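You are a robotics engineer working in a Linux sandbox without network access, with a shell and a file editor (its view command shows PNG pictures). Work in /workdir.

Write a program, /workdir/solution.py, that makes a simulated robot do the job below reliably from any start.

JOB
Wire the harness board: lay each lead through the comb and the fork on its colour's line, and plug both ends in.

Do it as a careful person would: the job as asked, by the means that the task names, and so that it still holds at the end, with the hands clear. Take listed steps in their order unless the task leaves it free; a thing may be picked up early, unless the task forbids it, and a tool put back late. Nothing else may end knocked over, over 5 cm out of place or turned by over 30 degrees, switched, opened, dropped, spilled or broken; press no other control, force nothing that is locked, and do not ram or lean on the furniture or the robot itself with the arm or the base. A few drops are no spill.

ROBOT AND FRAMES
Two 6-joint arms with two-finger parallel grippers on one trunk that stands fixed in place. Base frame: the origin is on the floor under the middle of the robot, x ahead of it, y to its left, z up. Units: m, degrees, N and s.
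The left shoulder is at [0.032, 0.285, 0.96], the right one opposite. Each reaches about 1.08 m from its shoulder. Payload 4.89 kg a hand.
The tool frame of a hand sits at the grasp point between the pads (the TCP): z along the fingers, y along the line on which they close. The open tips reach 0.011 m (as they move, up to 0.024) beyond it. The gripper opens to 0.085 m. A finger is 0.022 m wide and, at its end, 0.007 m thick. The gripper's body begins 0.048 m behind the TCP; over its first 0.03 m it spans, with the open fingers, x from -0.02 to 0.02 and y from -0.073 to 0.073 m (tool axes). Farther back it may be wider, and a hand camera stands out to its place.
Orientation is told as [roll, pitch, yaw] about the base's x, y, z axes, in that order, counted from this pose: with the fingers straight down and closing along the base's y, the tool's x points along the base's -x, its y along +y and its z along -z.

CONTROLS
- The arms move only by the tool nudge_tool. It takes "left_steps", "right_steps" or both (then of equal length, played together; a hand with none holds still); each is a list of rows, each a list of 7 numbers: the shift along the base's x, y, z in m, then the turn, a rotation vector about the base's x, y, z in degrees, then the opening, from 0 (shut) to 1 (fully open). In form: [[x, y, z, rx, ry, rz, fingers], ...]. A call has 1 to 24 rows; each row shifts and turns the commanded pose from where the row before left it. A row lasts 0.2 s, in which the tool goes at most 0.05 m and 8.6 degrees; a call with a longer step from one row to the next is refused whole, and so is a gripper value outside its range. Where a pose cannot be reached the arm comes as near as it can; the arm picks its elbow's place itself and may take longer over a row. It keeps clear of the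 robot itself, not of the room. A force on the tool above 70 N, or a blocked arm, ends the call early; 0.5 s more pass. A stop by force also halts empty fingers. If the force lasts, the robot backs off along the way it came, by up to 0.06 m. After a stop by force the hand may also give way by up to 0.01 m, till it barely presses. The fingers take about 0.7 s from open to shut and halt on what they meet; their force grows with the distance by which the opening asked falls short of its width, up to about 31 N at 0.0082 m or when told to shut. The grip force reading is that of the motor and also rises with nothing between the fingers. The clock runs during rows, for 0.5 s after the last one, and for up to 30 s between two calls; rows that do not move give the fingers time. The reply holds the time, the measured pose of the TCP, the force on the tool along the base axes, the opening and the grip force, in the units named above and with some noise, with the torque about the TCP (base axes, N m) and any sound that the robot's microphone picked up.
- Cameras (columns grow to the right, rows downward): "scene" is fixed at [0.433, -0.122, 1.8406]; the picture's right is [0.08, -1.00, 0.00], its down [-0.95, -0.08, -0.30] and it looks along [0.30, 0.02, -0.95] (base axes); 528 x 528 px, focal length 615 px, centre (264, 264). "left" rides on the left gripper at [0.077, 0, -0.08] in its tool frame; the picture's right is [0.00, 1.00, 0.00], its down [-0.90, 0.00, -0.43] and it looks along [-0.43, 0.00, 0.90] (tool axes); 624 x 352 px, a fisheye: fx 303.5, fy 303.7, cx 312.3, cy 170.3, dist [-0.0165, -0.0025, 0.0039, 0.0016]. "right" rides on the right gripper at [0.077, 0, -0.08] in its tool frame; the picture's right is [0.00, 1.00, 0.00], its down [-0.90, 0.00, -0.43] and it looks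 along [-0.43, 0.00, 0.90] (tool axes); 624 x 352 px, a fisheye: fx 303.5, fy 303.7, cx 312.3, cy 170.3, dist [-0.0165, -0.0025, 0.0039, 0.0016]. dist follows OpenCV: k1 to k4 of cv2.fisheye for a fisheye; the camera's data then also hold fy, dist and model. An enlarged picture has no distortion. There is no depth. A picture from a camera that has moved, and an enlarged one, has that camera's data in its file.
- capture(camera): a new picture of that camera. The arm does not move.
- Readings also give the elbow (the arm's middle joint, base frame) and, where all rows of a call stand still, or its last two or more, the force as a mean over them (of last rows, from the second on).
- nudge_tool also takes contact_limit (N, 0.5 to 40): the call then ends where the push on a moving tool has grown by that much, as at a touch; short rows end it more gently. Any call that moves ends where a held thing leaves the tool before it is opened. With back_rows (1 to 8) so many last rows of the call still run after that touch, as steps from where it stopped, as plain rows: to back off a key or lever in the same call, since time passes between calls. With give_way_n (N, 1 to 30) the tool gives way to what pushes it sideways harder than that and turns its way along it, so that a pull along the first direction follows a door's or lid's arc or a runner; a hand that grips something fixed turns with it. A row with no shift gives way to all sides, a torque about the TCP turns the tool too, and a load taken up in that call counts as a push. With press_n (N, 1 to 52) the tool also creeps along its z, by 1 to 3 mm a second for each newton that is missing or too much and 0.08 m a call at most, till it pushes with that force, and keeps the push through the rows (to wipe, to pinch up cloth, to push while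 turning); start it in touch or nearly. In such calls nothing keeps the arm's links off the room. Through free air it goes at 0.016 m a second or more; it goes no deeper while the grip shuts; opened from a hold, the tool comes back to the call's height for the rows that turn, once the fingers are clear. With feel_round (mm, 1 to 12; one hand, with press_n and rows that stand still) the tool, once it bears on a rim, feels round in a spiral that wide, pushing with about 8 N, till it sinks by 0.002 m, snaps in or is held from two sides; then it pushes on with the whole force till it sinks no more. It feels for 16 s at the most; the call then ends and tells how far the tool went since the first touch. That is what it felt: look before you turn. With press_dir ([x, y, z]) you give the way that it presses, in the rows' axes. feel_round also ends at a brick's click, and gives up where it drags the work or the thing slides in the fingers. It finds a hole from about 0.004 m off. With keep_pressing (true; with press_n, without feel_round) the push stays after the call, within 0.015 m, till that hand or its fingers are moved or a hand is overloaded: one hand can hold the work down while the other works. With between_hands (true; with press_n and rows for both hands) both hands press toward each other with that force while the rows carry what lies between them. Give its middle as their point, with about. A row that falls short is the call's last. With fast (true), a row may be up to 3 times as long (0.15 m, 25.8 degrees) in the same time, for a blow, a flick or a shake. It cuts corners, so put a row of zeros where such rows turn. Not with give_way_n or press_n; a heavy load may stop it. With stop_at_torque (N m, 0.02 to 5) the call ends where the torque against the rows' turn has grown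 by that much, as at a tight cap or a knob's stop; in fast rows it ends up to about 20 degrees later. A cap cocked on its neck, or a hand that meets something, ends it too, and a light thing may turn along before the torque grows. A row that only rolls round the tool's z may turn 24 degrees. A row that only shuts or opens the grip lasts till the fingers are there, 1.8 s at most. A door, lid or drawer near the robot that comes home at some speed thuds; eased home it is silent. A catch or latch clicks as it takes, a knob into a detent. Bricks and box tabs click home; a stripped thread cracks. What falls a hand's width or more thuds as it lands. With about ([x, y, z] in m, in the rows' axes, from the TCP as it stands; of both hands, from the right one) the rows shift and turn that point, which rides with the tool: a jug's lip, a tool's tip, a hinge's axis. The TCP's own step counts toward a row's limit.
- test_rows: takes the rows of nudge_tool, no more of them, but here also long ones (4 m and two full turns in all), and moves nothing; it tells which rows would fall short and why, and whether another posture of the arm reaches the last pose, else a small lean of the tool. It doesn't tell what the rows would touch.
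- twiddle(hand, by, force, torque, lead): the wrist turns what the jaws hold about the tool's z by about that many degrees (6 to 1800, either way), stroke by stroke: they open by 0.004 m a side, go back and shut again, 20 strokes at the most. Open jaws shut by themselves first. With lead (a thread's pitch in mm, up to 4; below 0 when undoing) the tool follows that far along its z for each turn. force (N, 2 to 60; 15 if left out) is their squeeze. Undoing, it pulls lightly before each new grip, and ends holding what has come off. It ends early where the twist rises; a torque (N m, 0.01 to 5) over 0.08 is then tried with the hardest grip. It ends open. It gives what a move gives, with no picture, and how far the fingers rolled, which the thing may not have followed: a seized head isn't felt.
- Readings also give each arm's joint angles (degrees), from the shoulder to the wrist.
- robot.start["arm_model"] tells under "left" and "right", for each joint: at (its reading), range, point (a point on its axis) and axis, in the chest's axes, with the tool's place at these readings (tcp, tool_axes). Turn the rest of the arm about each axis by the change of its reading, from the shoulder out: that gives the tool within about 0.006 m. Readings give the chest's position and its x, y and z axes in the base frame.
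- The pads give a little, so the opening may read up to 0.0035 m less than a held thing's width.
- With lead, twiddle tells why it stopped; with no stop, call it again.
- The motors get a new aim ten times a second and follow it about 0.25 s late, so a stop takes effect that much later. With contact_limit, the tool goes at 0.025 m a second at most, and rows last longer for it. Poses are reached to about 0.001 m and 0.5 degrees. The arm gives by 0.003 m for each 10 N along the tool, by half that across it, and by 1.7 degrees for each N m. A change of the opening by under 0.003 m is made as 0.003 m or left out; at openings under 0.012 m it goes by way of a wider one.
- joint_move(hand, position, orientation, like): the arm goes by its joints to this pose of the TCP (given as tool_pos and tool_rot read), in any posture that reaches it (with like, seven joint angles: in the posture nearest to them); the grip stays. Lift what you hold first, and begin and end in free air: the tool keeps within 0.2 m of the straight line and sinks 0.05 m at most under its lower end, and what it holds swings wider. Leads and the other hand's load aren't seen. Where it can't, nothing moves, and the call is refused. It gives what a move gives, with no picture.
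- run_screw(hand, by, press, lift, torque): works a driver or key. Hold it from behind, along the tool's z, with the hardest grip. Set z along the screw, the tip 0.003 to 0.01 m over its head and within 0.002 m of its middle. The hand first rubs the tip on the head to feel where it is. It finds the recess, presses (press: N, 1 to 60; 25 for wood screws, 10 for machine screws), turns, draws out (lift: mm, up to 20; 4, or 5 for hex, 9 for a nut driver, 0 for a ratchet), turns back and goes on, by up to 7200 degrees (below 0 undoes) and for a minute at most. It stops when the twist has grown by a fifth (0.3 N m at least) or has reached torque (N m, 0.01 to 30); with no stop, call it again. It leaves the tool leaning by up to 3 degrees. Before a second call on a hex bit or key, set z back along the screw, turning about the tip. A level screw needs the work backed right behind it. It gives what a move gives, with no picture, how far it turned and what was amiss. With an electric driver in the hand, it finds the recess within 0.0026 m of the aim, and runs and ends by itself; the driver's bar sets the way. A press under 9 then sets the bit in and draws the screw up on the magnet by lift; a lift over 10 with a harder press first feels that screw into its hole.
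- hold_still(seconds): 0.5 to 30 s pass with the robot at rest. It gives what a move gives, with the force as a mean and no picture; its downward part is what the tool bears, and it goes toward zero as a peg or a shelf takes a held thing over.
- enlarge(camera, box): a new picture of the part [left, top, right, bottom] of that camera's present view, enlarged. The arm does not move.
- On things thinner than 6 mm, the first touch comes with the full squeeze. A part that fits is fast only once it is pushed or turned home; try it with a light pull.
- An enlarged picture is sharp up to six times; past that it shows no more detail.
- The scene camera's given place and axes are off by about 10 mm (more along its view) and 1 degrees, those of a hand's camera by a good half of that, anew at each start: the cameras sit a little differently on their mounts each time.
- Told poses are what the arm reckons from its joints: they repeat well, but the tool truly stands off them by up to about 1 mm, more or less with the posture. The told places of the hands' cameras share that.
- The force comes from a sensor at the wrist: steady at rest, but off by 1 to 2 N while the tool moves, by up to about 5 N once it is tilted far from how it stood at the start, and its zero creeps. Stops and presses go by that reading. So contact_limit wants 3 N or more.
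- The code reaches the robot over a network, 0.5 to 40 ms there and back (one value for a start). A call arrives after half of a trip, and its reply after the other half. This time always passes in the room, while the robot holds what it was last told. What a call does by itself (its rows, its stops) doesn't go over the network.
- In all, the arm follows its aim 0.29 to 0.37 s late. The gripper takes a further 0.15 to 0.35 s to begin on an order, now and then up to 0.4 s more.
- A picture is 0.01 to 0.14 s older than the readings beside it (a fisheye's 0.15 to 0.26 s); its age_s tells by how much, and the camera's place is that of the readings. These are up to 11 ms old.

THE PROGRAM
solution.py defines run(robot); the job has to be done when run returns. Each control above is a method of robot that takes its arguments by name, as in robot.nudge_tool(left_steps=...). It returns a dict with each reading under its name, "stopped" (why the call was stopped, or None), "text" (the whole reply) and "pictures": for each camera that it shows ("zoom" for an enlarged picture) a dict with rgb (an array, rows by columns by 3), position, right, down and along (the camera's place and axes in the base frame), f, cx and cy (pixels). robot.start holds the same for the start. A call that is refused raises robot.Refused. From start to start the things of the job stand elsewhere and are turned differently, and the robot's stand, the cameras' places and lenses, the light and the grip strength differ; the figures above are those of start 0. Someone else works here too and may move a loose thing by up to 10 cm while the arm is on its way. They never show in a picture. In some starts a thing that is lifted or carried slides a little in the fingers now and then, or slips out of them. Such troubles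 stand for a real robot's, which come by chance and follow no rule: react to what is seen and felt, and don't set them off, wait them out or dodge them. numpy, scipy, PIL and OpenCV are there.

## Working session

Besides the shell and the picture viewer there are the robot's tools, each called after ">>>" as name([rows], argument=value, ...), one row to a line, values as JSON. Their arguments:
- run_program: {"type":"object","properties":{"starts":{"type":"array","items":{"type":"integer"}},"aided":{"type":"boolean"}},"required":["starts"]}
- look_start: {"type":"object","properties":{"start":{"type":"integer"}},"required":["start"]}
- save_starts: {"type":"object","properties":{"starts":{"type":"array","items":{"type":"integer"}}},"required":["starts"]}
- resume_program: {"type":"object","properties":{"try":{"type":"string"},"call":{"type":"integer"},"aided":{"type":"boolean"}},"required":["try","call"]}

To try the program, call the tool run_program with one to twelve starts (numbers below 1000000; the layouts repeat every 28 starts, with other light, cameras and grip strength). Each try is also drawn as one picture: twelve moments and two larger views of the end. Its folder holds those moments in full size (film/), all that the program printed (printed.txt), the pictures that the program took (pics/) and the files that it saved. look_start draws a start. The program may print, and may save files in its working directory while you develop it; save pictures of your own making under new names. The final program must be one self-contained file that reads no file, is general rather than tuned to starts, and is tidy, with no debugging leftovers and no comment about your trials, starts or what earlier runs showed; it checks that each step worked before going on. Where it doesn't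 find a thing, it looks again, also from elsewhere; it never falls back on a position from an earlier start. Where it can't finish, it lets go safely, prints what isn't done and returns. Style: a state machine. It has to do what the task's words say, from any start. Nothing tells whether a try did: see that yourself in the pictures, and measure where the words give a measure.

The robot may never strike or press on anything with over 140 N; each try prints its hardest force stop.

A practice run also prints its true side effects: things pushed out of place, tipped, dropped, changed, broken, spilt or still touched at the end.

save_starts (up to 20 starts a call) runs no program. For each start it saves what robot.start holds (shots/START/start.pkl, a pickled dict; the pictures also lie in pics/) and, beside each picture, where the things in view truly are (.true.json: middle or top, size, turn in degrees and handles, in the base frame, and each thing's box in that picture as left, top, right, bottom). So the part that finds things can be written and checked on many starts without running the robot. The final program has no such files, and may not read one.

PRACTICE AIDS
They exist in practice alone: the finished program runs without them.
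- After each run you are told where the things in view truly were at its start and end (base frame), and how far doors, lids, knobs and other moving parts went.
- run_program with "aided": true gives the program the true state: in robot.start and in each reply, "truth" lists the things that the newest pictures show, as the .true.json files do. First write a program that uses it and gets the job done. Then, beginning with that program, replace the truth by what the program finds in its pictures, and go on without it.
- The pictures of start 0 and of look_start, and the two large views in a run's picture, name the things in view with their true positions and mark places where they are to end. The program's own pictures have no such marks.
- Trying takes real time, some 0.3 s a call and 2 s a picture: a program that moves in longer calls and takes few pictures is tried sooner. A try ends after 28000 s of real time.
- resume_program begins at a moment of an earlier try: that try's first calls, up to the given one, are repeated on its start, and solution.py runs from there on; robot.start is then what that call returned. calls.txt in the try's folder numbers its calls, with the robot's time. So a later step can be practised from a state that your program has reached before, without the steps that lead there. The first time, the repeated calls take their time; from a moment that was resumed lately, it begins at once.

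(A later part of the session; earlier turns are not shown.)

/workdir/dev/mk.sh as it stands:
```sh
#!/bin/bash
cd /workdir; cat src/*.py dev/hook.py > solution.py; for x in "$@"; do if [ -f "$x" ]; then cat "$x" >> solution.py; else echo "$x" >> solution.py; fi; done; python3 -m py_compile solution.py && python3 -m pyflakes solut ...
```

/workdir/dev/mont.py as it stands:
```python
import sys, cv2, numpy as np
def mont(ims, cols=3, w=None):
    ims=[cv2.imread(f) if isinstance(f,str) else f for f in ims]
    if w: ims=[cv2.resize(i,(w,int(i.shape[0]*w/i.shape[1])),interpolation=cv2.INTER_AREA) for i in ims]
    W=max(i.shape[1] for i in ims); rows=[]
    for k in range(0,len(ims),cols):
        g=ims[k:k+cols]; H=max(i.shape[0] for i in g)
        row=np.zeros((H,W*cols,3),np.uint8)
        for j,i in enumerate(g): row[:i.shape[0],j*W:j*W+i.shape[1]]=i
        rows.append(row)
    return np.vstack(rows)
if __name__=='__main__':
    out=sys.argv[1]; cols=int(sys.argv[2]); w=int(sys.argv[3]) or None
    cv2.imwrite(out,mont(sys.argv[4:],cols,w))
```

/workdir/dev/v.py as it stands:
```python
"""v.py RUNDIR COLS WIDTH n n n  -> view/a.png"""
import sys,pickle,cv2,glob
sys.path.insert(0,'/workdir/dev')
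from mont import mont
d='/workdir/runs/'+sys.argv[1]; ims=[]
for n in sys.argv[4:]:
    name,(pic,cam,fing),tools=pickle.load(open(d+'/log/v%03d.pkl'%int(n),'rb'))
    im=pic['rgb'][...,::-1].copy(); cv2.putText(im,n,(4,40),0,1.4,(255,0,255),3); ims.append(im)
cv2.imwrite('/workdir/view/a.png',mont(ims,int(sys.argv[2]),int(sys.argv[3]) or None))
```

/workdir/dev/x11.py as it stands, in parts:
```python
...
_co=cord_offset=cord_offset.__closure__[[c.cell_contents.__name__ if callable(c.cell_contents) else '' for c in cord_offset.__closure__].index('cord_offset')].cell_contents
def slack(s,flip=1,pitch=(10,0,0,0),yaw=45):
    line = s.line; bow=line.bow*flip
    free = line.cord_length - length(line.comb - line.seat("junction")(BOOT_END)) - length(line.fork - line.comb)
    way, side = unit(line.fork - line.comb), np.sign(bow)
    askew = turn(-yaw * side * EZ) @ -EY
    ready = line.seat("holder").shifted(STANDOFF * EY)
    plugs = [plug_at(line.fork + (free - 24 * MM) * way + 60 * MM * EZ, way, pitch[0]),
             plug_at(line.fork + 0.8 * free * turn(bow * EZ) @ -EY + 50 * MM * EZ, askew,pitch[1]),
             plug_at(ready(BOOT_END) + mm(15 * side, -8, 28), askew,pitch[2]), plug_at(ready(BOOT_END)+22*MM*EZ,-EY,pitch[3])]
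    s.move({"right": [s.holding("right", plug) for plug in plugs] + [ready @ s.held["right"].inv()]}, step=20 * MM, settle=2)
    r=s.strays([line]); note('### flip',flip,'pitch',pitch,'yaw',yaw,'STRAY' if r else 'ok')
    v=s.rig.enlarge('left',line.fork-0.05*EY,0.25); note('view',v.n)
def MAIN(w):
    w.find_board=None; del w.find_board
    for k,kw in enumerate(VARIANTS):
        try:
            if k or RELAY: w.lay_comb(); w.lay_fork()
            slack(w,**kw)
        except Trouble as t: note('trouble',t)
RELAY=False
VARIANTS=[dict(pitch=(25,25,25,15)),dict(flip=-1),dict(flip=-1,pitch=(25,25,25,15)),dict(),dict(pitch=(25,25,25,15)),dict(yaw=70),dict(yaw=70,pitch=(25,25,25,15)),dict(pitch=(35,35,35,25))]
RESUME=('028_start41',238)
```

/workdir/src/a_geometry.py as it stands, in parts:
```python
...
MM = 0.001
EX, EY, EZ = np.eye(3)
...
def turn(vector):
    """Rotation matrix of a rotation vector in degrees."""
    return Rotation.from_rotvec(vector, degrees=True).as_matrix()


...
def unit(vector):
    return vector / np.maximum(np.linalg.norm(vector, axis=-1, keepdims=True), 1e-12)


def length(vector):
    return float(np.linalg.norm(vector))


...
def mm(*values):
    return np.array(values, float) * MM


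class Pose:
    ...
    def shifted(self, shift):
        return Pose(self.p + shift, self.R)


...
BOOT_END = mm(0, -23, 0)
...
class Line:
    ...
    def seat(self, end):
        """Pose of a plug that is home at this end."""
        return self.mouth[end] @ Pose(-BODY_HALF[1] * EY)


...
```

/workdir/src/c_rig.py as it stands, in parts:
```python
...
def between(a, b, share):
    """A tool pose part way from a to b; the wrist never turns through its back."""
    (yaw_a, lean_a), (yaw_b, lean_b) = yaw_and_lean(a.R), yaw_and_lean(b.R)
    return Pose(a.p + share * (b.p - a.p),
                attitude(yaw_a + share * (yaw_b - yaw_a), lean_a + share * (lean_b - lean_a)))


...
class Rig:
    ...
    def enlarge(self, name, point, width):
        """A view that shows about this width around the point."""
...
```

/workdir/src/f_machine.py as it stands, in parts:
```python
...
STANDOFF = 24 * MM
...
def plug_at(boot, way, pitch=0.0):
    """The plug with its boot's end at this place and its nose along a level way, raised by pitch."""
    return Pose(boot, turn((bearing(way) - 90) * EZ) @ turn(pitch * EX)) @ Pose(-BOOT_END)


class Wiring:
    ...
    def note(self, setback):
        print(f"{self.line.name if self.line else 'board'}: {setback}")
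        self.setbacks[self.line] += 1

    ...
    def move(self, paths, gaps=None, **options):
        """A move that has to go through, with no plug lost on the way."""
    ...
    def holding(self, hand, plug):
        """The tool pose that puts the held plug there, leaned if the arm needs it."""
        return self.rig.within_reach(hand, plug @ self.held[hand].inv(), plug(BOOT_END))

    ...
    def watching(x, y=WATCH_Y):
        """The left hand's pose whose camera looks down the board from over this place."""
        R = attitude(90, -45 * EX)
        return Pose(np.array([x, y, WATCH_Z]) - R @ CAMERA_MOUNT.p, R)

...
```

```bash
cd /workdir; grep "###\|at y\|view\|!!\|trouble" runs/029_start41/out.txt; python3 dev/v.py 029_start41 4 320 $(grep "^view" runs/029_start41/out.txt | cut -d' ' -f2)
```

```text
      at y75 [3.8 0.5 9.4]
      at y-110 [-0.8 -0.3  0.6]
### flip 1 pitch (25, 25, 25, 15) yaw 45 ok
view 245
      at y75 [-2.1  0.   0. ]
      at y-110 [33.7 35.3 70.8]
      at y-110 [34.8 32.6 68.6]
      at y-110 [35.  33.6 69.6]
### flip -1 pitch (10, 0, 0, 0) yaw 45 STRAY
view 269
      at y75 [4.  2.2 7.2]
### flip -1 pitch (25, 25, 25, 15) yaw 45 STRAY
view 294
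      at y75 [ 3.7  0.6 10.4]
### flip 1 pitch (10, 0, 0, 0) yaw 45 STRAY
view 318
      at y75 [3.7 0.3 9.1]
### flip 1 pitch (25, 25, 25, 15) yaw 45 STRAY
view 342
      at y75 [ 3.3  0.6 11. ]
### flip 1 pitch (10, 0, 0, 0) yaw 70 STRAY
view 367
      at y75 [3.5 0.5 9.6]
### flip 1 pitch (25, 25, 25, 15) yaw 70 STRAY
view 390
      at y75 [ 1.4 -2.2 -7.4]
      at y-110 [-1.7  0.3  1.7]
### flip 1 pitch (35, 35, 35, 25) yaw 45 ok
view 409
```

View /workdir/view/a.png

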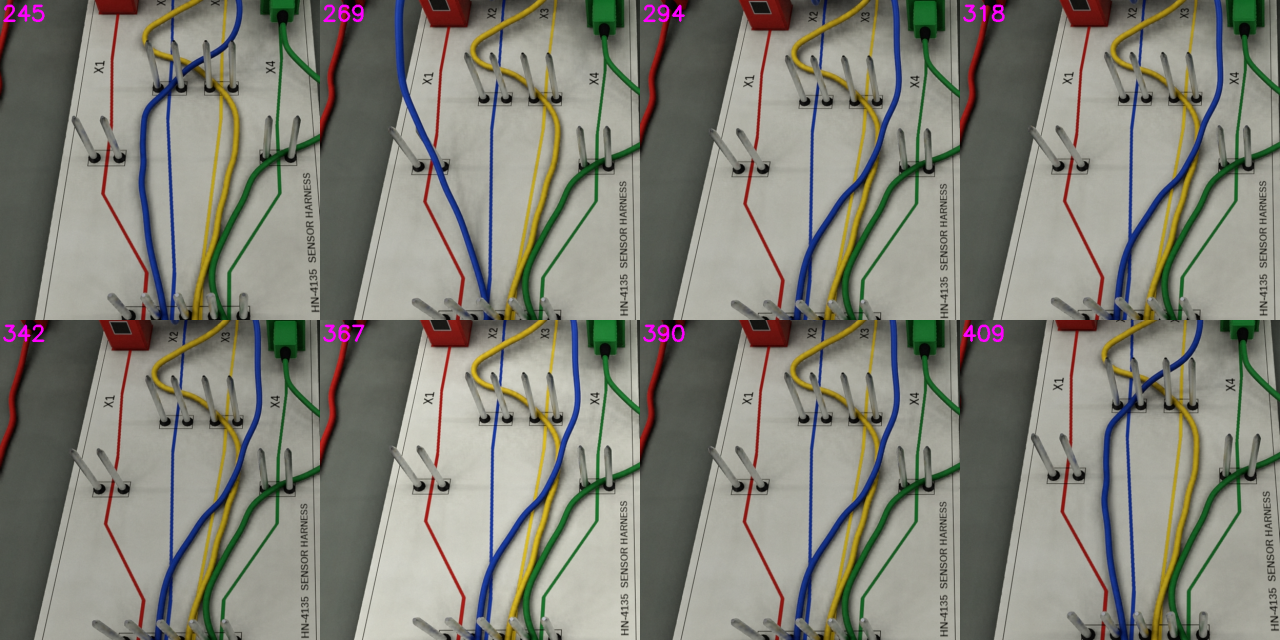

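```bash
cd /workdir; python3 - <<'E'
s=open('dev/x11.py').read()
s=s[:s.index('def slack')]+'''
def height(s,gate):
    vs=[]
    for x in gate[0]+mm(45,-45):
        s.move({"left": [s.watching(x,0.06)]}, settle=2); vs.append(s.rig.enlarge("left", gate+0.02*EZ, 0.12))
    a,b=vs; h,baseline=0.02,a.camera.p[0]-b.camera.p[0]
    for _ in range(3):
        offsets=[_co(v,s.line.channel,gate,h) for v in vs]
        if None in offsets: return None
        share = baseline / (baseline - offsets[0] + offsets[1])
        cord = a.camera.p + share * (gate + (offsets[0], 0.0, h) - a.camera.p); h=np.clip(cord[2],0,0.09)
    return [int(round(v*1e3)) for v in (cord-gate)[[0,2]]]
def slack(s,flip=1,pitch=(10,0,0,0),yaw=45,z=(60,50,28,22)):
    line = s.line; bow=line.bow*flip
    free = line.cord_length - length(line.comb - line.seat("junction")(BOOT_END)) - length(line.fork - line.comb)
    way, side = unit(line.fork - line.comb), np.sign(bow)
    askew = turn(-yaw * side * EZ) @ -EY
    ready = line.seat("holder").shifted(STANDOFF * EY)
    plugs = [plug_at(line.fork + (free - 24 * MM) * way + z[0] * MM * EZ, way, pitch[0]),
             plug_at(line.fork + 0.8 * free * turn(bow * EZ) @ -EY + z[1] * MM * EZ, askew,pitch[1]),
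             plug_at(ready(BOOT_END) + mm(15 * side, -8, z[2]), askew,pitch[2]), plug_at(ready(BOOT_END)+z[3]*MM*EZ,-EY,pitch[3]),ready]
    tools=[s.holding("right", plug) for plug in plugs]; tools=[tools[0],between(tools[0],tools[1],.5),tools[1],between(tools[1],tools[2],.5)]+tools[2:]
    out=[]
    for t in tools:
        s.move({"right":[t]},step=20*MM,settle=1); out.append(height(s,line.fork))
    note('### flip',flip,'pitch',pitch,'yaw',yaw,'z',z,out)
    v=s.rig.enlarge('left',line.fork-0.05*EY,0.25); note('view',v.n)
'''+s[s.index('def MAIN'):s.index('VARIANTS=[')]+'''
VARIANTS=[dict(),dict(pitch=(35,35,35,25)),dict(pitch=(30,40,40,30),z=(50,42,15,12)),dict(pitch=(25,25,25,15)),dict(pitch=(30,40,40,30),z=(50,42,15,12)),dict(pitch=(30,40,40,30),z=(50,42,15,12),yaw=25)]
RESUME=('028_start41',238)
'''
open('dev/x12.py','w').write(s)
E
bash dev/mk.sh dev/x12.py
```

```text
(no output)
```

>>> resume_program(try="028_start41", call=238)

```text
start 41: the program ran to its end; ended at 555 s after 274 calls; force stops 0; side effects: hb blue lead b is still touched; picture: runs/030_start41/film.png
truly, at the start (base frame, m): sensor lead middle [0.943, 0.0, 0.743]; lead plug middle [0.943, 0.245, 0.747], turned 0.0 degrees; lead plug middle [0.943, -0.244, 0.747], turned 180.0 degrees; sensor lead middle [0.904, 0.129, 0.744]; lead plug middle [0.86, 0.402, 0.747], turned 16.0 degrees; lead plug middle [1.003, -0.118, 0.747], turned -136.0 degrees; sensor lead middle [0.888, -0.02, 0.743]; lead plug middle [0.883, 0.262, 0.749], turned -1.0 degrees; lead plug middle [0.899, -0.302, 0.747], turned -178.0 degrees; sensor lead middle [0.67, 0.019, 0.743]; lead plug middle [0.666, 0.264, 0.747], turned 1.0 degrees; lead plug middle [0.674, -0.225, 0.747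], turned -179.0 degrees
truly, at the end (base frame, m): sensor lead middle [0.943, 0.0, 0.743]; lead plug middle [0.943, 0.245, 0.747], turned 0.0 degrees; lead plug middle [0.943, -0.244, 0.747], turned 180.0 degrees; sensor lead middle [0.79, -0.02, 0.767]; lead plug middle [0.802, -0.228, 0.773], turned 180.0 degrees; sensor lead middle [0.769, -0.024, 0.758]; lead plug middle [0.758, 0.242, 0.771], turned 0.0 degrees; lead plug middle [0.755, -0.252, 0.771], turned 179.0 degrees; sensor lead middle [0.721, 0.019, 0.759]; lead plug middle [0.718, 0.242, 0.771], turned 1.0 degrees; lead plug middle [0.71, -0.177, 0.771], turned 180.0 degrees; wiring chart middle [1.132, 0.043, 0.873], turned -93.0 degrees
```

```bash
cd /workdir; grep "###\|!!\|trouble" runs/030_start41/out.txt; python3 dev/v.py 030_start41 3 400 $(grep "^view" runs/030_start41/out.txt | cut -d' ' -f2)
```

```text
### flip 1 pitch (10, 0, 0, 0) yaw 45 z (60, 50, 28, 22) [[-4, 14], [-4, 13], [-4, 13], [-4, 12], [-4, 17], None, None]
### flip 1 pitch (35, 35, 35, 25) yaw 45 z (60, 50, 28, 22) [[-4, 11], None, None, None, None, None, None]
### flip 1 pitch (30, 40, 40, 30) yaw 45 z (50, 42, 15, 12) [[-4, 14], None, None, None, None, [-1, -1], None]
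### flip 1 pitch (25, 25, 25, 15) yaw 45 z (60, 50, 28, 22) [[-5, 17], [-4, 12], [-4, 11], [-3, 8], None, None, None]
### flip 1 pitch (30, 40, 40, 30) yaw 45 z (50, 42, 15, 12) [[-4, 10], None, None, None, None, [-4, 8], None]
### flip 1 pitch (30, 40, 40, 30) yaw 25 z (50, 42, 15, 12) [[-4, 15], [-4, 13], None, None, None, [-3, 2], None]
```

View /workdir/view/a.png

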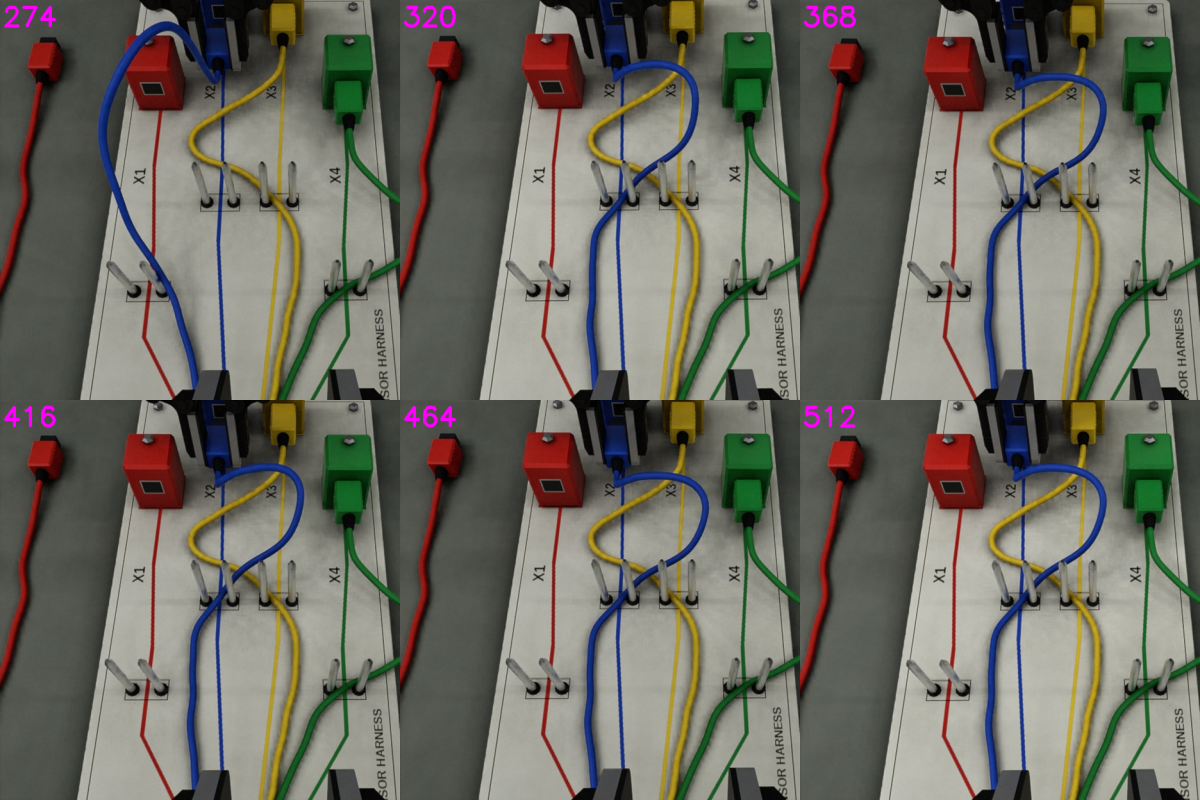

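```bash
cd /workdir && wc -l src/*.py && cat src/f_machine.py
```

```text
  214 src/a_geometry.py
  494 src/b_vision.py
  204 src/c_rig.py
  144 src/d_bench.py
  178 src/e_handling.py
  643 src/f_machine.py
 1877 total


# --------------------------------------------------------------------------
# The state machine
# --------------------------------------------------------------------------

PARKED = Pose((0.38, 0.50, 1.05), attitude(60))
SEARCHES = [(PARKED, "scene"), (Pose((0.25, 0.62, 1.05), attitude(60)), "scene"),
            (Pose((0.55, 0.20, 1.20), attitude(0)), "left"), (Pose((0.55, 0.20, 1.20), attitude(0)), "right")]
TILES = [mm(x, y, 0) for x in (200, -100) for y in (400, 0, -400)]
TILE_WIDTH = 0.42
END_OF = {"left": "junction", "right": "holder"}
STANDOFF = 24 * MM
PUSH_FORCE, PULL_FORCE = 28.0, 2.5
PULLS = mm(3, 4.5, 6, 7.5)
CATENARY = 0.55
OVER_PINS, BETWEEN_PINS = 60 * MM, 22 * MM
WATCH_Y, WATCH_Z = 150 * MM, 260 * MM
IN_SLOT = SLOT_PITCH / 2 - MM
PULLING_HOOKS, HOLDING_HOOKS, PUSHING_HOOKS = (40,), (40, 30), (30, 20, 12)
DRAW_FORCE, DRAW_STROKE = 32.0, 20 * MM
MAX_SETBACKS = 12
MAX_RELOCATIONS = 6
MAX_CHART_MOVES = 8
BALKS_BEFORE_TUG = 2
MAX_STEPS = 500


def plug_at(boot, way, pitch=0.0):
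    """The plug with its boot's end at this place and its nose along a level way, raised by pitch."""
    return Pose(boot, turn((bearing(way) - 90) * EZ) @ turn(pitch * EX)) @ Pose(-BOOT_END)


class Wiring:
    """Each state is a method that returns the next state; Trouble leads to recover."""

    def __init__(self, robot):
        self.rig = Rig(robot)
        self.overview = None
        self.bench = None
        self.line = None
        self.seated = {line: set() for line in LINES}
        self.wired = set()
        self.setbacks = collections.Counter()
        self.loose = {}
        self.held = {}
        self.awkward = set()
        self.relocations = collections.Counter()
        self.balks = collections.Counter()
        self.chart_home = None
        self.chart_moves = 0
        self.disturbed = False

    def run(self):
        state = self.find_board
        for _ in range(MAX_STEPS):
            try:
                state = state()
            except (Trouble, self.rig.robot.Refused) as trouble:
                self.note(trouble)
                state = self.recover
            if state is None:
                break
        else:
            self.recover()
            self.park()
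        missing = [line.name for line in LINES if line not in self.wired]
        print("Not wired: " + ", ".join(missing) if missing else "All four leads are wired.")

    def note(self, setback):
        print(f"{self.line.name if self.line else 'board'}: {setback}")
        self.setbacks[self.line] += 1

    def balk(self, hands, why):
        """Counts a vain attempt at these hands' plugs, and gives the Trouble to raise."""
        self.balks.update((self.line, hand) for hand in hands)
        return Trouble(why)

    # Moves and looks that several states share

    def move(self, paths, gaps=None, **options):
        """A move that has to go through, with no plug lost on the way."""
        stopped = self.rig.move(paths, gaps, **options)
        if any(self.rig.gap(hand) < 10 * MM for hand in self.held):
            raise Trouble("a plug has slipped out of the fingers")
        if "pop" in (self.rig.reading.get("heard") or ""):
            raise Trouble("a plug has been pulled out")
        if stopped:
            raise Trouble(stopped)

    def park(self, left=PARKED):
        """Takes the left hand to a pose in the base frame and the right one to its mirror image."""
        right = Pose(left.p * (1, -1, 1), attitude(-yaw_and_lean(left.R)[0]))
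        self.rig.move({hand: [self.rig.board.inv() @ pose] for hand, pose in zip(HANDS, (left, right))},
                      {hand: GRASP_GAP for hand in HANDS}, settle=1)

    def overlook(self):
        """Overlapping views of the bench from the scene camera."""
        size = np.array(self.overview.rgb.shape[1::-1])
        half = size.min() / 5
        bench = self.overview.pixels(np.array([(x, y, 0.0) for x, y in itertools.product(*np.linspace(*BENCH_AREA, 20).T)]))
        middles = map(np.array, itertools.product(*np.linspace(half, size - half, 3).T))
        return [self.rig.zoom("scene", middle, half) for middle in middles
                if np.abs(bench - middle).max(axis=1).min() < 0.7 * half]

    def scout(self):
        """Views of the whole bench from the hands' cameras."""
        views = []
        for tile in TILES:
            hand = "left" if tile[1] >= 0 else "right"
            self.move({hand: [self.rig.within_reach(hand, looking_at(tile, TILE_WIDTH, attitude(0)), tile)]}, settle=2)
            views.append(self.rig.enlarge(hand, tile, TILE_WIDTH))
        self.park()
        return views

    def plug_of(self, hand):
        """Where the plug that is this hand's business is now."""
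        if hand in self.held:
            return self.rig.tool(hand) @ self.held[hand]
        return self.loose.get(hand) or self.line.seat(END_OF[hand])

    def room(self, hand, with_chart=True):
        others = [plug for other, plug in self.loose.items() if other != hand]
        return Room(self.rig, hand, self.bench.relief(self.line, others, with_chart))

    def spots(self, hand, room, change=0.0):
        other = OTHER[hand]
        return itertools.islice(room.spots(self.plug_of(hand), self.plug_of(other), self.line.cord_length,
                                           other not in self.loose, change), 60)

    def holding(self, hand, plug):
        """The tool pose that puts the held plug there, leaned if the arm needs it."""
        return self.rig.within_reach(hand, plug @ self.held[hand].inv(), plug(BOOT_END))

    def trailing(self, corners, height):
        """The right hand's pose from which the cord hangs in a flat catenary.

        The cord runs from a plug's boot over the corners, and passes the last one at this height.
        """
        legs = np.diff(level(np.array(corners)), axis=0)
        distance, way = np.linalg.norm(legs, axis=1).sum(), unit(legs[-1])
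        first = (height - corners[0][2]) / distance - distance / CATENARY / 2
        last = math.asinh(self.line.cord_length / CATENARY + math.sinh(first))
        boot = (level(corners[-1]) + (CATENARY * (last - first) - distance) * way
                + (corners[0][2] + CATENARY * (math.cosh(last) - math.cosh(first))) * EZ)
        return self.holding("right", plug_at(boot, way, min(25.0, math.degrees(math.atan(math.sinh(last))))))

    def descend(self, tools, touch=3.5):
        """Lowers the fingers the last bit, stopping at a touch."""
        stopped = self.rig.move({hand: [tool] for hand, tool in tools.items()}, step=3 * MM, contact_limit=touch)
        if any(length(self.rig.tool(hand).p - tool.p) > 6 * MM for hand, tool in tools.items()):
            raise self.balk([hand for hand in tools if hand in (stopped or "")], "something is in the fingers' way")

    def shut(self, plugs, width):
        """Shuts each hand on its plug."""
        self.rig.grip(plugs, 0.0)
        gripped = [hand for hand in plugs if abs(self.rig.gap(hand) - width) < 2.5 * MM]
        for hand in gripped:
            self.held[hand] = self.rig.tool(hand).inv() @ plugs[hand]
            self.loose.pop(hand, None)
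        if len(gripped) < len(plugs):
            raise self.balk(set(plugs) - set(gripped), "the fingers have missed a plug")

    def let_go(self, hand, gap):
        """Opens the fingers and lifts them clear."""
        self.rig.grip([hand], gap)
        self.held.pop(hand, None)
        self.lift_clear(hand)

    def lift_clear(self, hand):
        clear = backed(self.rig.tool(hand), 25 * MM)
        self.rig.go(hand, clear, self.rig.within_reach(hand, clear.shifted(max(0.0, HOVER - clear.p[2]) * EZ)))

    def put_down(self, hand, room, way):
        """Sets the plug down and opens as wide as there is room, since its cord may turn it."""
        self.move({hand: way[:-1]}, step=25 * MM)
        self.rig.go(hand, way[-1].shifted(-1.5 * MM * EZ), step=3 * MM, contact_limit=3.5)
        plug, width = self.plug_of(hand), round(self.rig.gap(hand), 3)
        self.let_go(hand, next((gap for gap in width + mm(24, 18, 12) if room.allows(way[-1], gap)), width + 8 * MM))
        self.loose[hand] = flat_plug(plug.p, bearing(plug.R[:, 1]))

    def reach_down(self, hand, tool, gap):
        self.move({hand: [backed(tool, APPROACH).shifted(40 * MM * EZ), backed(tool, APPROACH)]}, {hand: gap})
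        self.descend({hand: backed(tool, -2 * MM)})

    def nip(self, hand, room, spots):
        """Moves a loose plug to the first of the spots to which there is a way."""
        self.relocations[self.line, hand] += 1
        if self.relocations[self.line, hand] % MAX_RELOCATIONS == 0:
            raise self.balk([hand], "a plug does not stay where it is put")
        plug = self.loose[hand]
        holds = list(itertools.islice(room.holds(plug), 24))
        plans = ((tool, width, room.way_to(spot, tool, plug, width)) for spot in spots for tool, width in holds)
        tool, width, way = next((plan for plan in plans if plan[2]), (None, None, None))
        if way is None:
            raise self.balk([hand] * BALKS_BEFORE_TUG, "a plug lies where it cannot be taken")
        self.reach_down(hand, tool, width + 6 * MM)
        self.shut({hand: plug}, width)
        self.put_down(hand, room, way)

    def straddle(self, hand, tool, side):
        """Brings the open fingers astride the chart's edge."""
        ready = backed(ajar(tool, side), 70 * MM)
        self.move({hand: [ready.shifted(40 * MM * EZ), ready]}, {hand: FULL_GAP})
        self.descend({hand: ajar(tool, side)}, 8)

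    def withdraw(self, hand):
        clear = backed(self.rig.tool(hand), 70 * MM)
        self.rig.go(hand, clear, clear.shifted(40 * MM * EZ), step=20 * MM)

    def slide_chart(self, hand, goal, hooks):
        """Slides the chart's edge on this hand's side to where it is when the chart stands at the goal."""
        self.chart_moves += 1
        step = (self.bench.chart.inv() @ goal).six()
        charts = [self.bench.chart @ Pose.of(share * step) for share in np.linspace(0, 1, 5)]
        tools = self.room(hand, with_chart=False).chart_holds(charts, hand, hooks)
        if tools is None:
            raise Trouble("the chart is out of reach")
        self.straddle(hand, tools[0], hand)
        self.rig.go(hand, *tools, step=5 * MM, contact_limit=10)
        self.rig.go(hand, ajar(self.rig.tool(hand), hand))
        self.withdraw(hand)

    def chart_pusher(self):
        """The hand that can push the chart back toward its place, if it stands off it."""
        if self.bench.chart is None or self.chart_moves >= MAX_CHART_MOVES:
            return None
        offsets = {}
        for hand in HANDS:
            back, left, _ = (self.chart_home.inv() @ self.bench.chart)(SIDE[hand] * CHART_HALF * EY)
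            offsets[hand] = max(-back, SIDE[hand] * left - CHART_HALF)
        hand = max(offsets, key=offsets.get)
        return hand if offsets[hand] > 25 * MM else None

    def look_at_hold(self, hand):
        """Measures how the plug sits in the fingers; gives the view that showed it."""
        tool = self.rig.tool(hand)
        plug = tool @ self.held[hand]
        view = self.rig.enlarge(hand, plug(10 * MM * EY), 75 * MM)
        starts = [plug @ Pose(mm(0, ahead, -lower), turn(pitch * EX))
                  for pitch in (0, 20, -20) for ahead, lower in ((0, 0), (5, 0), (-5, 0), (0, 4))]
        plug, share = best_plug_fit(view, self.line.channel, starts, spread(mm(0.7, 4, 4), (10, 0.4, 0.4)), tool)
        if share < 0.55:
            raise Trouble("the plug does not sit properly in the fingers")
        self.held[hand] = tool.inv() @ plug
        return view

    def plug_in(self, hand):
        """Pushes the plug home from the standoff; another plug in hand goes along."""
        seat = self.line.seat(END_OF[hand])
        inward = seat.R[:, 1]
        followers = {other: self.rig.tool(other).shifted(STANDOFF * inward) for other in self.held if other != hand}

        def at(depth):
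            return {name: [pose.shifted(depth * inward)] for name, pose in {hand: home, **followers}.items()}

        for _ in range(4):
            view = self.look_at_hold(hand)
            seen = view.camera.inv() @ self.rig.tool(hand)
            align_view(view, mm(2.4, 1.5, 0.8, 0.5), spread(1.5 * MM, 0.1))
            home = seat @ (view.camera @ seen @ self.held[hand]).inv() @ self.rig.tool(hand)
            if not clears_board(home(hand_points(2 * BODY_HALF[0]))):
                raise Trouble("the plug has slid too far in the fingers")
            if length(at(-STANDOFF)[hand][0].p - self.rig.tool(hand).p) < 5 * MM:
                self.move(at(-13 * MM), settle=2)
                idle = self.rig.force(hand) @ inward
                self.rig.move(at(14 * MM), step=2 * MM, loaded=True, contact_limit=PUSH_FORCE)
                depth = (self.rig.tool(hand).p - home.p) @ inward
                for pull in PULLS if depth > -1.5 * MM else ():
                    self.move(at(depth - pull), settle=3, loaded=True)
                    if self.rig.force(hand) @ inward - idle > PULL_FORCE:
                        self.move(at(depth - 1.2 * MM))
                        self.seated[self.line].add(END_OF[hand])
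                        return self.let_go(hand, 27 * MM)
            self.move(at(-STANDOFF), step=10 * MM, settle=2)
        raise Trouble(f"the plug does not go home in the {END_OF[hand]}")

    @staticmethod
    def watching(x, y=WATCH_Y):
        """The left hand's pose whose camera looks down the board from over this place."""
        R = attitude(90, -45 * EX)
        return Pose(np.array([x, y, WATCH_Z]) - R @ CAMERA_MOUNT.p, R)

    def lay(self, corners):
        """Sights the cord over the last corner, a slot, and lowers it in; tells whether it went in.

        The cord is stiff and wavy, so the hand's aim is corrected by what the other hand's camera sees.
        """
        *before, gate = corners
        ways = unit(np.diff(level(np.array(corners)), axis=0))
        camera = self.watching(*(gate - min(0.115, WATCH_Y - gate[1]) * ways[-1])[:2])
        aim, wanted = gate.copy(), 6 * MM * (ways[-1] - ways[0])[0]

        def offset(*heights):
            self.move({"left": [camera] * len(heights),
                       "right": [self.trailing([*before, aim], height) for height in heights]}, step=25 * MM, settle=2)
            view = self.rig.enlarge("left", gate + heights[-1] * EZ, 0.11)
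            return cord_offset(view, self.line.channel, gate, heights[-1])

        for _ in range(10):
            seen = offset(OVER_PINS)
            if seen is None:
                break
            aim -= np.clip(1.2 * (seen - wanted), -18 * MM, 18 * MM) * EX
            if abs(seen - wanted) < 4 * MM:
                seen = offset(OVER_PINS, BETWEEN_PINS)
                if seen is None or abs(seen) < IN_SLOT:
< truncated lines 316-372 >
...          mount = rig.told(hand) @ CAMERA_MOUNT
                    shots.append((hand, mount, view.camera @ told_camera(view.picture).inv() @ mount))
            if shots:
                rig.board, mount_errors, _ = solve_mounts(rig.board, shots)
                rig.mount_error.update(mount_errors)
        if any(sum(shot[0] == hand for shot in shots) < 2 for hand in HANDS):
            raise Trouble("the hands' cameras do not make out the board")
        if self.overview:
            rig.scene_error = rig.board @ self.overview.camera @ told_camera(self.overview.picture).inv()
        return self.survey

    def survey(self):
        """Maps the bench and chooses the next lead: one that is begun, else the topmost and nearest."""
        self.line, self.loose, self.disturbed = None, {}, False
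        self.park()
        views = self.overlook() if self.overview else self.scout()
        for line, ends in self.seated.items():
            ends -= {end for end in ends if not shows_seated(views, line, end)}
        self.wired = {line for line in self.wired if len(self.seated[line]) == 2}
        todo = [line for line in LINES if line not in self.wired and self.setbacks[line] < MAX_SETBACKS]
        bench = Bench(views, self.seated)
        if not all(bench.plugs[line] or "holder" in self.seated[line] for line in todo):
            bench = Bench(self.scout() + views, self.seated)
        self.bench, self.chart_home = bench, self.chart_home or bench.chart
        if self.chart_moves and self.chart_pusher() and not any(map(bench.snag, todo)):
            return self.restore_chart
        if not todo:
            return self.inspect
        found = [line for line in todo if bench.plugs[line] or "holder" in self.seated[line]]
        if not found:
            self.setbacks.update(todo)
            raise Trouble("no loose lead is to be seen")
        self.line = line = min(found, key=lambda line: (
            not self.seated[line], bench.snag(line) is not None, bench.burden(line) + 0.2 * self.setbacks[line],
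            max((plug.p[0] for plug in bench.plugs[line]), default=0.0)))
        self.loose = dict(zip([hand for hand in HANDS if END_OF[hand] not in self.seated[line]], bench.plugs[line]))
        if "holder" in self.seated[line]:
            return functools.partial(self.unplug, "right")
        for hand in self.loose:
            if self.balks[line, hand] >= BALKS_BEFORE_TUG:
                return functools.partial(self.tug, hand)
        return self.look

    def look(self):
        """Hovers over the lead's loose plugs and measures them closely."""
        snag = self.bench.snag(self.line)
        hands = [snag] if snag in self.loose else list(self.loose)
        crowded = len(hands) == 2 and self.loose["left"].p[1] - self.loose["right"].p[1] < HANDS_APART
        if crowded:
            hands = ["left" if self.loose["left"].p[1] + self.loose["right"].p[1] > 0 else "right"]
        rooms = {hand: self.room(hand) for hand in hands}
        unseen = list(hands)
        for swing in (0, 40, -40):
            self.move({hand: [rooms[hand].lookout(self.loose[hand], swing)] for hand in unseen},
                      {hand: GRASP_GAP for hand in unseen}, settle=2)
            for hand in list(unseen):
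                guess = self.loose[hand]
                view = self.rig.enlarge(hand, guess.p, 0.09)
                if length(guess.p - self.line.seat(END_OF[hand]).p) < 35 * MM and sticks_in(view, self.line, END_OF[hand]):
                    return functools.partial(self.unplug, hand)
                plug = locate_plug(view, self.line.channel, guess)
                if plug is not None and length(plug.p - guess.p) < 15 * MM:
                    self.loose[hand] = plug
                    unseen.remove(hand)
                elif self.disturbed:
                    return self.survey
                elif plug is not None:
                    raise Trouble("the lead has been moved")
            if not unseen:
                if snag in self.loose:
                    return self.unsnag
                self.awkward = {hand for hand in hands if crowded or rooms[hand].grasp(self.loose[hand]) is None}
                return self.relocate if self.awkward else self.grasp
        raise self.balk(unseen, "a plug is not where it was")

    def unsnag(self):
        """Takes the next step toward freeing a cord that is caught in the slit along the chart's foot.

        It is drawn out at the slit's nearer end while the other hand holds the chart there.  Where that
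        hand cannot reach, the plug is first brought forward and the chart's corner swung after it.
        """
        hand, chart = self.bench.snag(self.line), self.bench.chart
        plug, room, far_room = self.loose[hand], self.room(hand), self.room(OTHER[hand], with_chart=False)
        stops = far_room.chart_holds([chart], hand, HOLDING_HOOKS)
        if stops:
            return functools.partial(self.draw_out, hand, stops[0])
        if plug.p[0] > BOARD_HALF[0] + 100 * MM:
            spots = [flat_plug((BOARD_HALF[0] + gap, plug.p[1], TABLE_Z + BODY_HALF[2]), 90 * SIDE[hand])
                     for gap in mm(40, 55, 70)]
            self.nip(hand, room, spots)
            return self.survey
        goals = (swung(chart, hand).shifted(-SIDE[hand] * inward * EY) for inward in mm(*range(10, 160, 10)))
        goal = next((goal for goal in goals if far_room.chart_holds([goal], hand, HOLDING_HOOKS, 20 * MM)), None)
        if goal is None or self.chart_moves >= MAX_CHART_MOVES / 2:
            raise Trouble("the chart does not come within reach")
        self.slide_chart(hand, goal, PULLING_HOOKS)
        return self.survey

    def draw_out(self, hand, stop):
        """Pulls the plug away along the chart's foot until its cord has come easily for a good stretch."""
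        plug, outward, fence = self.loose[hand], SIDE[hand] * EY, KDTree(stop(hand_points(FULL_GAP)))
        holds = [(min(fence.query(tool(hand_points(width)))[0].min(), 25 * MM), tool, width)
                 for tool, width in self.room(hand).holds(plug)]
        if not holds:
            raise self.balk([hand] * BALKS_BEFORE_TUG, "a plug lies where it cannot be taken")
        _, tool, width = max(holds, key=lambda hold: hold[0])
        self.reach_down(hand, tool, width + 6 * MM)
        self.shut({hand: plug}, width)
        self.chart_moves += 1
        self.straddle(OTHER[hand], stop, hand)
        tool = self.rig.tool(hand).shifted(5 * MM * EZ)
        self.move({hand: [tool]}, settle=2)
        idle, easy = self.rig.force(hand), 0
        while easy < 4 and abs(tool.p[1]) < BENCH_AREA[1][1] - 80 * MM:
            tool = tool.shifted(DRAW_STROKE * outward)
            self.move({hand: [tool]}, step=4 * MM, settle=2, loaded=True)
            pull = length(self.rig.force(hand) - idle)
            easy = easy + 1 if pull < 3.5 else 0
            if pull > DRAW_FORCE:
                break
        self.descend({hand: self.rig.tool(hand).shifted(-4 * MM * EZ)})
        self.let_go(hand, width + 8 * MM)
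        self.withdraw(OTHER[hand])
        if easy < 4:
            raise Trouble("the cord does not come out of the chart's foot")
        return self.survey

    def restore_chart(self):
        self.slide_chart(self.chart_pusher(), self.chart_home, PUSHING_HOOKS)
        return self.survey

    def relocate(self):
        """Moves a plug that cannot be grasped as it lies to a spot where it can."""
        hand = max(self.awkward, key=lambda hand: self.loose[hand].p[0])
        room = self.room(hand)
        self.nip(hand, room, self.spots(hand, room, self.relocations[self.line, hand] % MAX_RELOCATIONS * 20 * MM))
        self.disturbed = True
        return self.look

    def tug(self, hand):
        """Brings a plug that the fingers cannot get at out into the open by its cord."""
        del self.balks[self.line, hand]
        plug, cord = self.loose[hand], self.bench.cords[self.line]
        if length(cord[0] - plug.p) > length(cord[-1] - plug.p):
            cord = cord[::-1]
        room = Room(self.rig, hand, self.bench.relief(self.line, list(self.loose.values())))
        spots = list(self.spots(hand, room))
        plans = ((tool, room.way_by_cord(spot, tool, plug)) for tool in room.cord_holds(cord) for spot in spots)
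        tool, way = next((plan for plan in plans if plan[1]), (None, None))
        if way is None:
            raise Trouble("a cord lies where it cannot be taken")
        self.reach_down(hand, backed(tool, 2 * MM), CORD_GAP)
        self.rig.grip([hand], 0.0)
        self.rig.go(hand, *way, step=5 * MM, contact_limit=8)
        self.let_go(hand, CORD_GAP)
        return self.survey

    def grasp(self):
        tools = {hand: self.room(hand).grasp(plug) for hand, plug in self.loose.items()}
        self.move({hand: [backed(tool, 55 * MM), backed(tool, APPROACH)] for hand, tool in tools.items()}, settle=1)
        self.descend(tools)
        self.shut(dict(self.loose), 2 * BODY_HALF[0])
        self.move({hand: [self.rig.tool(hand).shifted(45 * MM * EZ)] for hand in tools}, contact_limit=10, settle=1)
        return self.carry if "left" in tools else self.lay_comb

    def carry(self):
        """Lifts the lead clear by both plugs and brings it before the junction, hanging over its comb slot."""
        line = self.line
        for hand in HANDS:
            self.look_at_hold(hand)
        left, right = (self.plug_of(hand)(BOOT_END) for hand in HANDS)
        ready = line.seat("junction").shifted(-STANDOFF * EY)
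        along, way = unit(level(right - left)), unit(level(line.comb - ready(BOOT_END)))
        span = line.cord_length - 12 * MM
        middle = np.array([((left[0] + right[0]) / 2 + ready.p[0]) / 2, (left[1] + right[1]) / 2, 0.13])
        self.move({hand: [self.holding(hand, plug_at(middle - SIDE[hand] * along * span / 2, -SIDE[hand] * along))]
                   for hand in HANDS}, contact_limit=10)
        above = ready.shifted(0.11 * EZ)
        self.move({"left": [self.holding("left", plug) for plug in (above, ready)],
                   "right": [self.holding("right", plug_at(above(BOOT_END) + span * unit(way + 0.25 * EZ), way, 20)),
                             self.trailing([ready(BOOT_END), line.comb - STANDOFF * EY], OVER_PINS + 10 * MM)]}, step=30 * MM, settle=2)
        return self.plug_junction

    def plug_junction(self):
        self.plug_in("left")
        return self.lay_comb if self.held else self.survey

    def lay_comb(self):
        self.look_at_hold("right")
        tool = self.rig.tool("right")
        if tool.p[2] < 0.1:
            self.move({"right": [tool.shifted(25 * MM * EZ + 5 * MM * EY)]}, contact_limit=10)
        if not self.lay([self.line.seat("junction")(BOOT_END), self.line.comb]):
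            return self.lay_again("the cord does not drop into the comb")
        return self.lay_fork

    def lay_fork(self):
        if not self.lay([self.line.seat("junction")(BOOT_END), self.line.comb, self.line.fork]):
            return self.lay_again("the cord does not drop into the fork")
        return self.lay_slack

    def lay_slack(self):
        """Brings the plug before its holder, turned aside on the way so that the spare cord curls up behind it.

        Pushed straight back, the cord would slide through the fork and arch out of the comb.
        """
        line = self.line
        free = line.cord_length - length(line.comb - line.seat("junction")(BOOT_END)) - length(line.fork - line.comb)
        way, side = unit(line.fork - line.comb), np.sign(line.bow)
        askew = turn(-45 * side * EZ) @ -EY
        ready = line.seat("holder").shifted(STANDOFF * EY)
        plugs = [plug_at(line.fork + (free - 24 * MM) * way + 60 * MM * EZ, way, 10),
                 plug_at(line.fork + 0.8 * free * turn(line.bow * EZ) @ -EY + 50 * MM * EZ, askew),
                 plug_at(ready(BOOT_END) + mm(15 * side, -8, 28), askew), ready.shifted(22 * MM * EZ)]
        self.move({"right": [self.holding("right", plug) for plug in plugs] + [ready @ self.held["right"].inv()]},
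                  step=20 * MM, settle=2)
        if self.strays([line]):
            return self.lay_again("the cord has come out of a slot")
        return self.plug_holder

    def plug_holder(self):
        self.plug_in("right")
        self.wired.add(self.line)
        return self.survey

    def unplug(self, hand):
        """Pulls a plug out of its socket, to be plugged in anew."""
        seat = self.line.seat(END_OF[hand])
        tool, inward = grasps(seat)[0], seat.R[:, 1]
        self.move({hand: [backed(tool, HOVER), backed(tool, APPROACH)]}, {hand: GRASP_GAP}, settle=1)
        self.descend({hand: tool})
        self.shut({hand: seat}, 2 * BODY_HALF[0])
        self.rig.go(hand, tool.shifted(-STANDOFF * inward), step=2 * MM, contact_limit=40)
        if (tool.p - self.rig.tool(hand).p) @ inward < STANDOFF / 2:
            self.let_go(hand, 27 * MM)
            raise Trouble(f"the plug does not come out of the {END_OF[hand]}")
        self.seated[self.line].discard(END_OF[hand])
        if hand == "left":
            return self.plug_junction
        return self.lay_comb if self.seated[self.line] else self.recover

    def inspect(self):
        """Checks that every cord still lies in its slots; one that seems not to is looked at once more."""
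        doubtful = self.strays(self.wired) if self.wired else set()
        strays = [line for line in LINES if line in doubtful and self.strays([line])]
        for line in strays:
            self.line = line
            self.note("the cord has come out of a slot")
            self.wired.remove(line)
        self.park()
        return self.survey if strays else None

    def recover(self):
        """Puts down whatever is held and lifts the hands clear."""
        for hand in HANDS:
            if hand in self.held and self.rig.gap(hand) < 1.5 * MM:
                self.loose[hand] = self.plug_of(hand)
                del self.held[hand]
        for hand in HANDS:
            try:
                if hand in self.held:
                    room, tool, plug = self.room(hand), self.rig.tool(hand), self.plug_of(hand)
                    ways = (room.way_to(spot, tool, plug, self.rig.gap(hand)) for spot in self.spots(hand, room))
                    way = next(filter(None, ways), None)
                    if way:
                        self.put_down(hand, room, way)
                        continue
            except Trouble as trouble:
                print(f"while putting a plug down: {trouble}")
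            if hand in self.held or self.rig.tool(hand).p[2] < HOVER:
                self.rig.go(hand, backed(self.rig.tool(hand), 12 * MM))
                self.let_go(hand, max(self.rig.gap(hand), GRASP_GAP))
        if self.setbacks[None] >= MAX_SETBACKS:
            self.park()
            return None
        return self.survey if self.bench else self.find_board


def run(robot):
    Wiring(robot).run()
```

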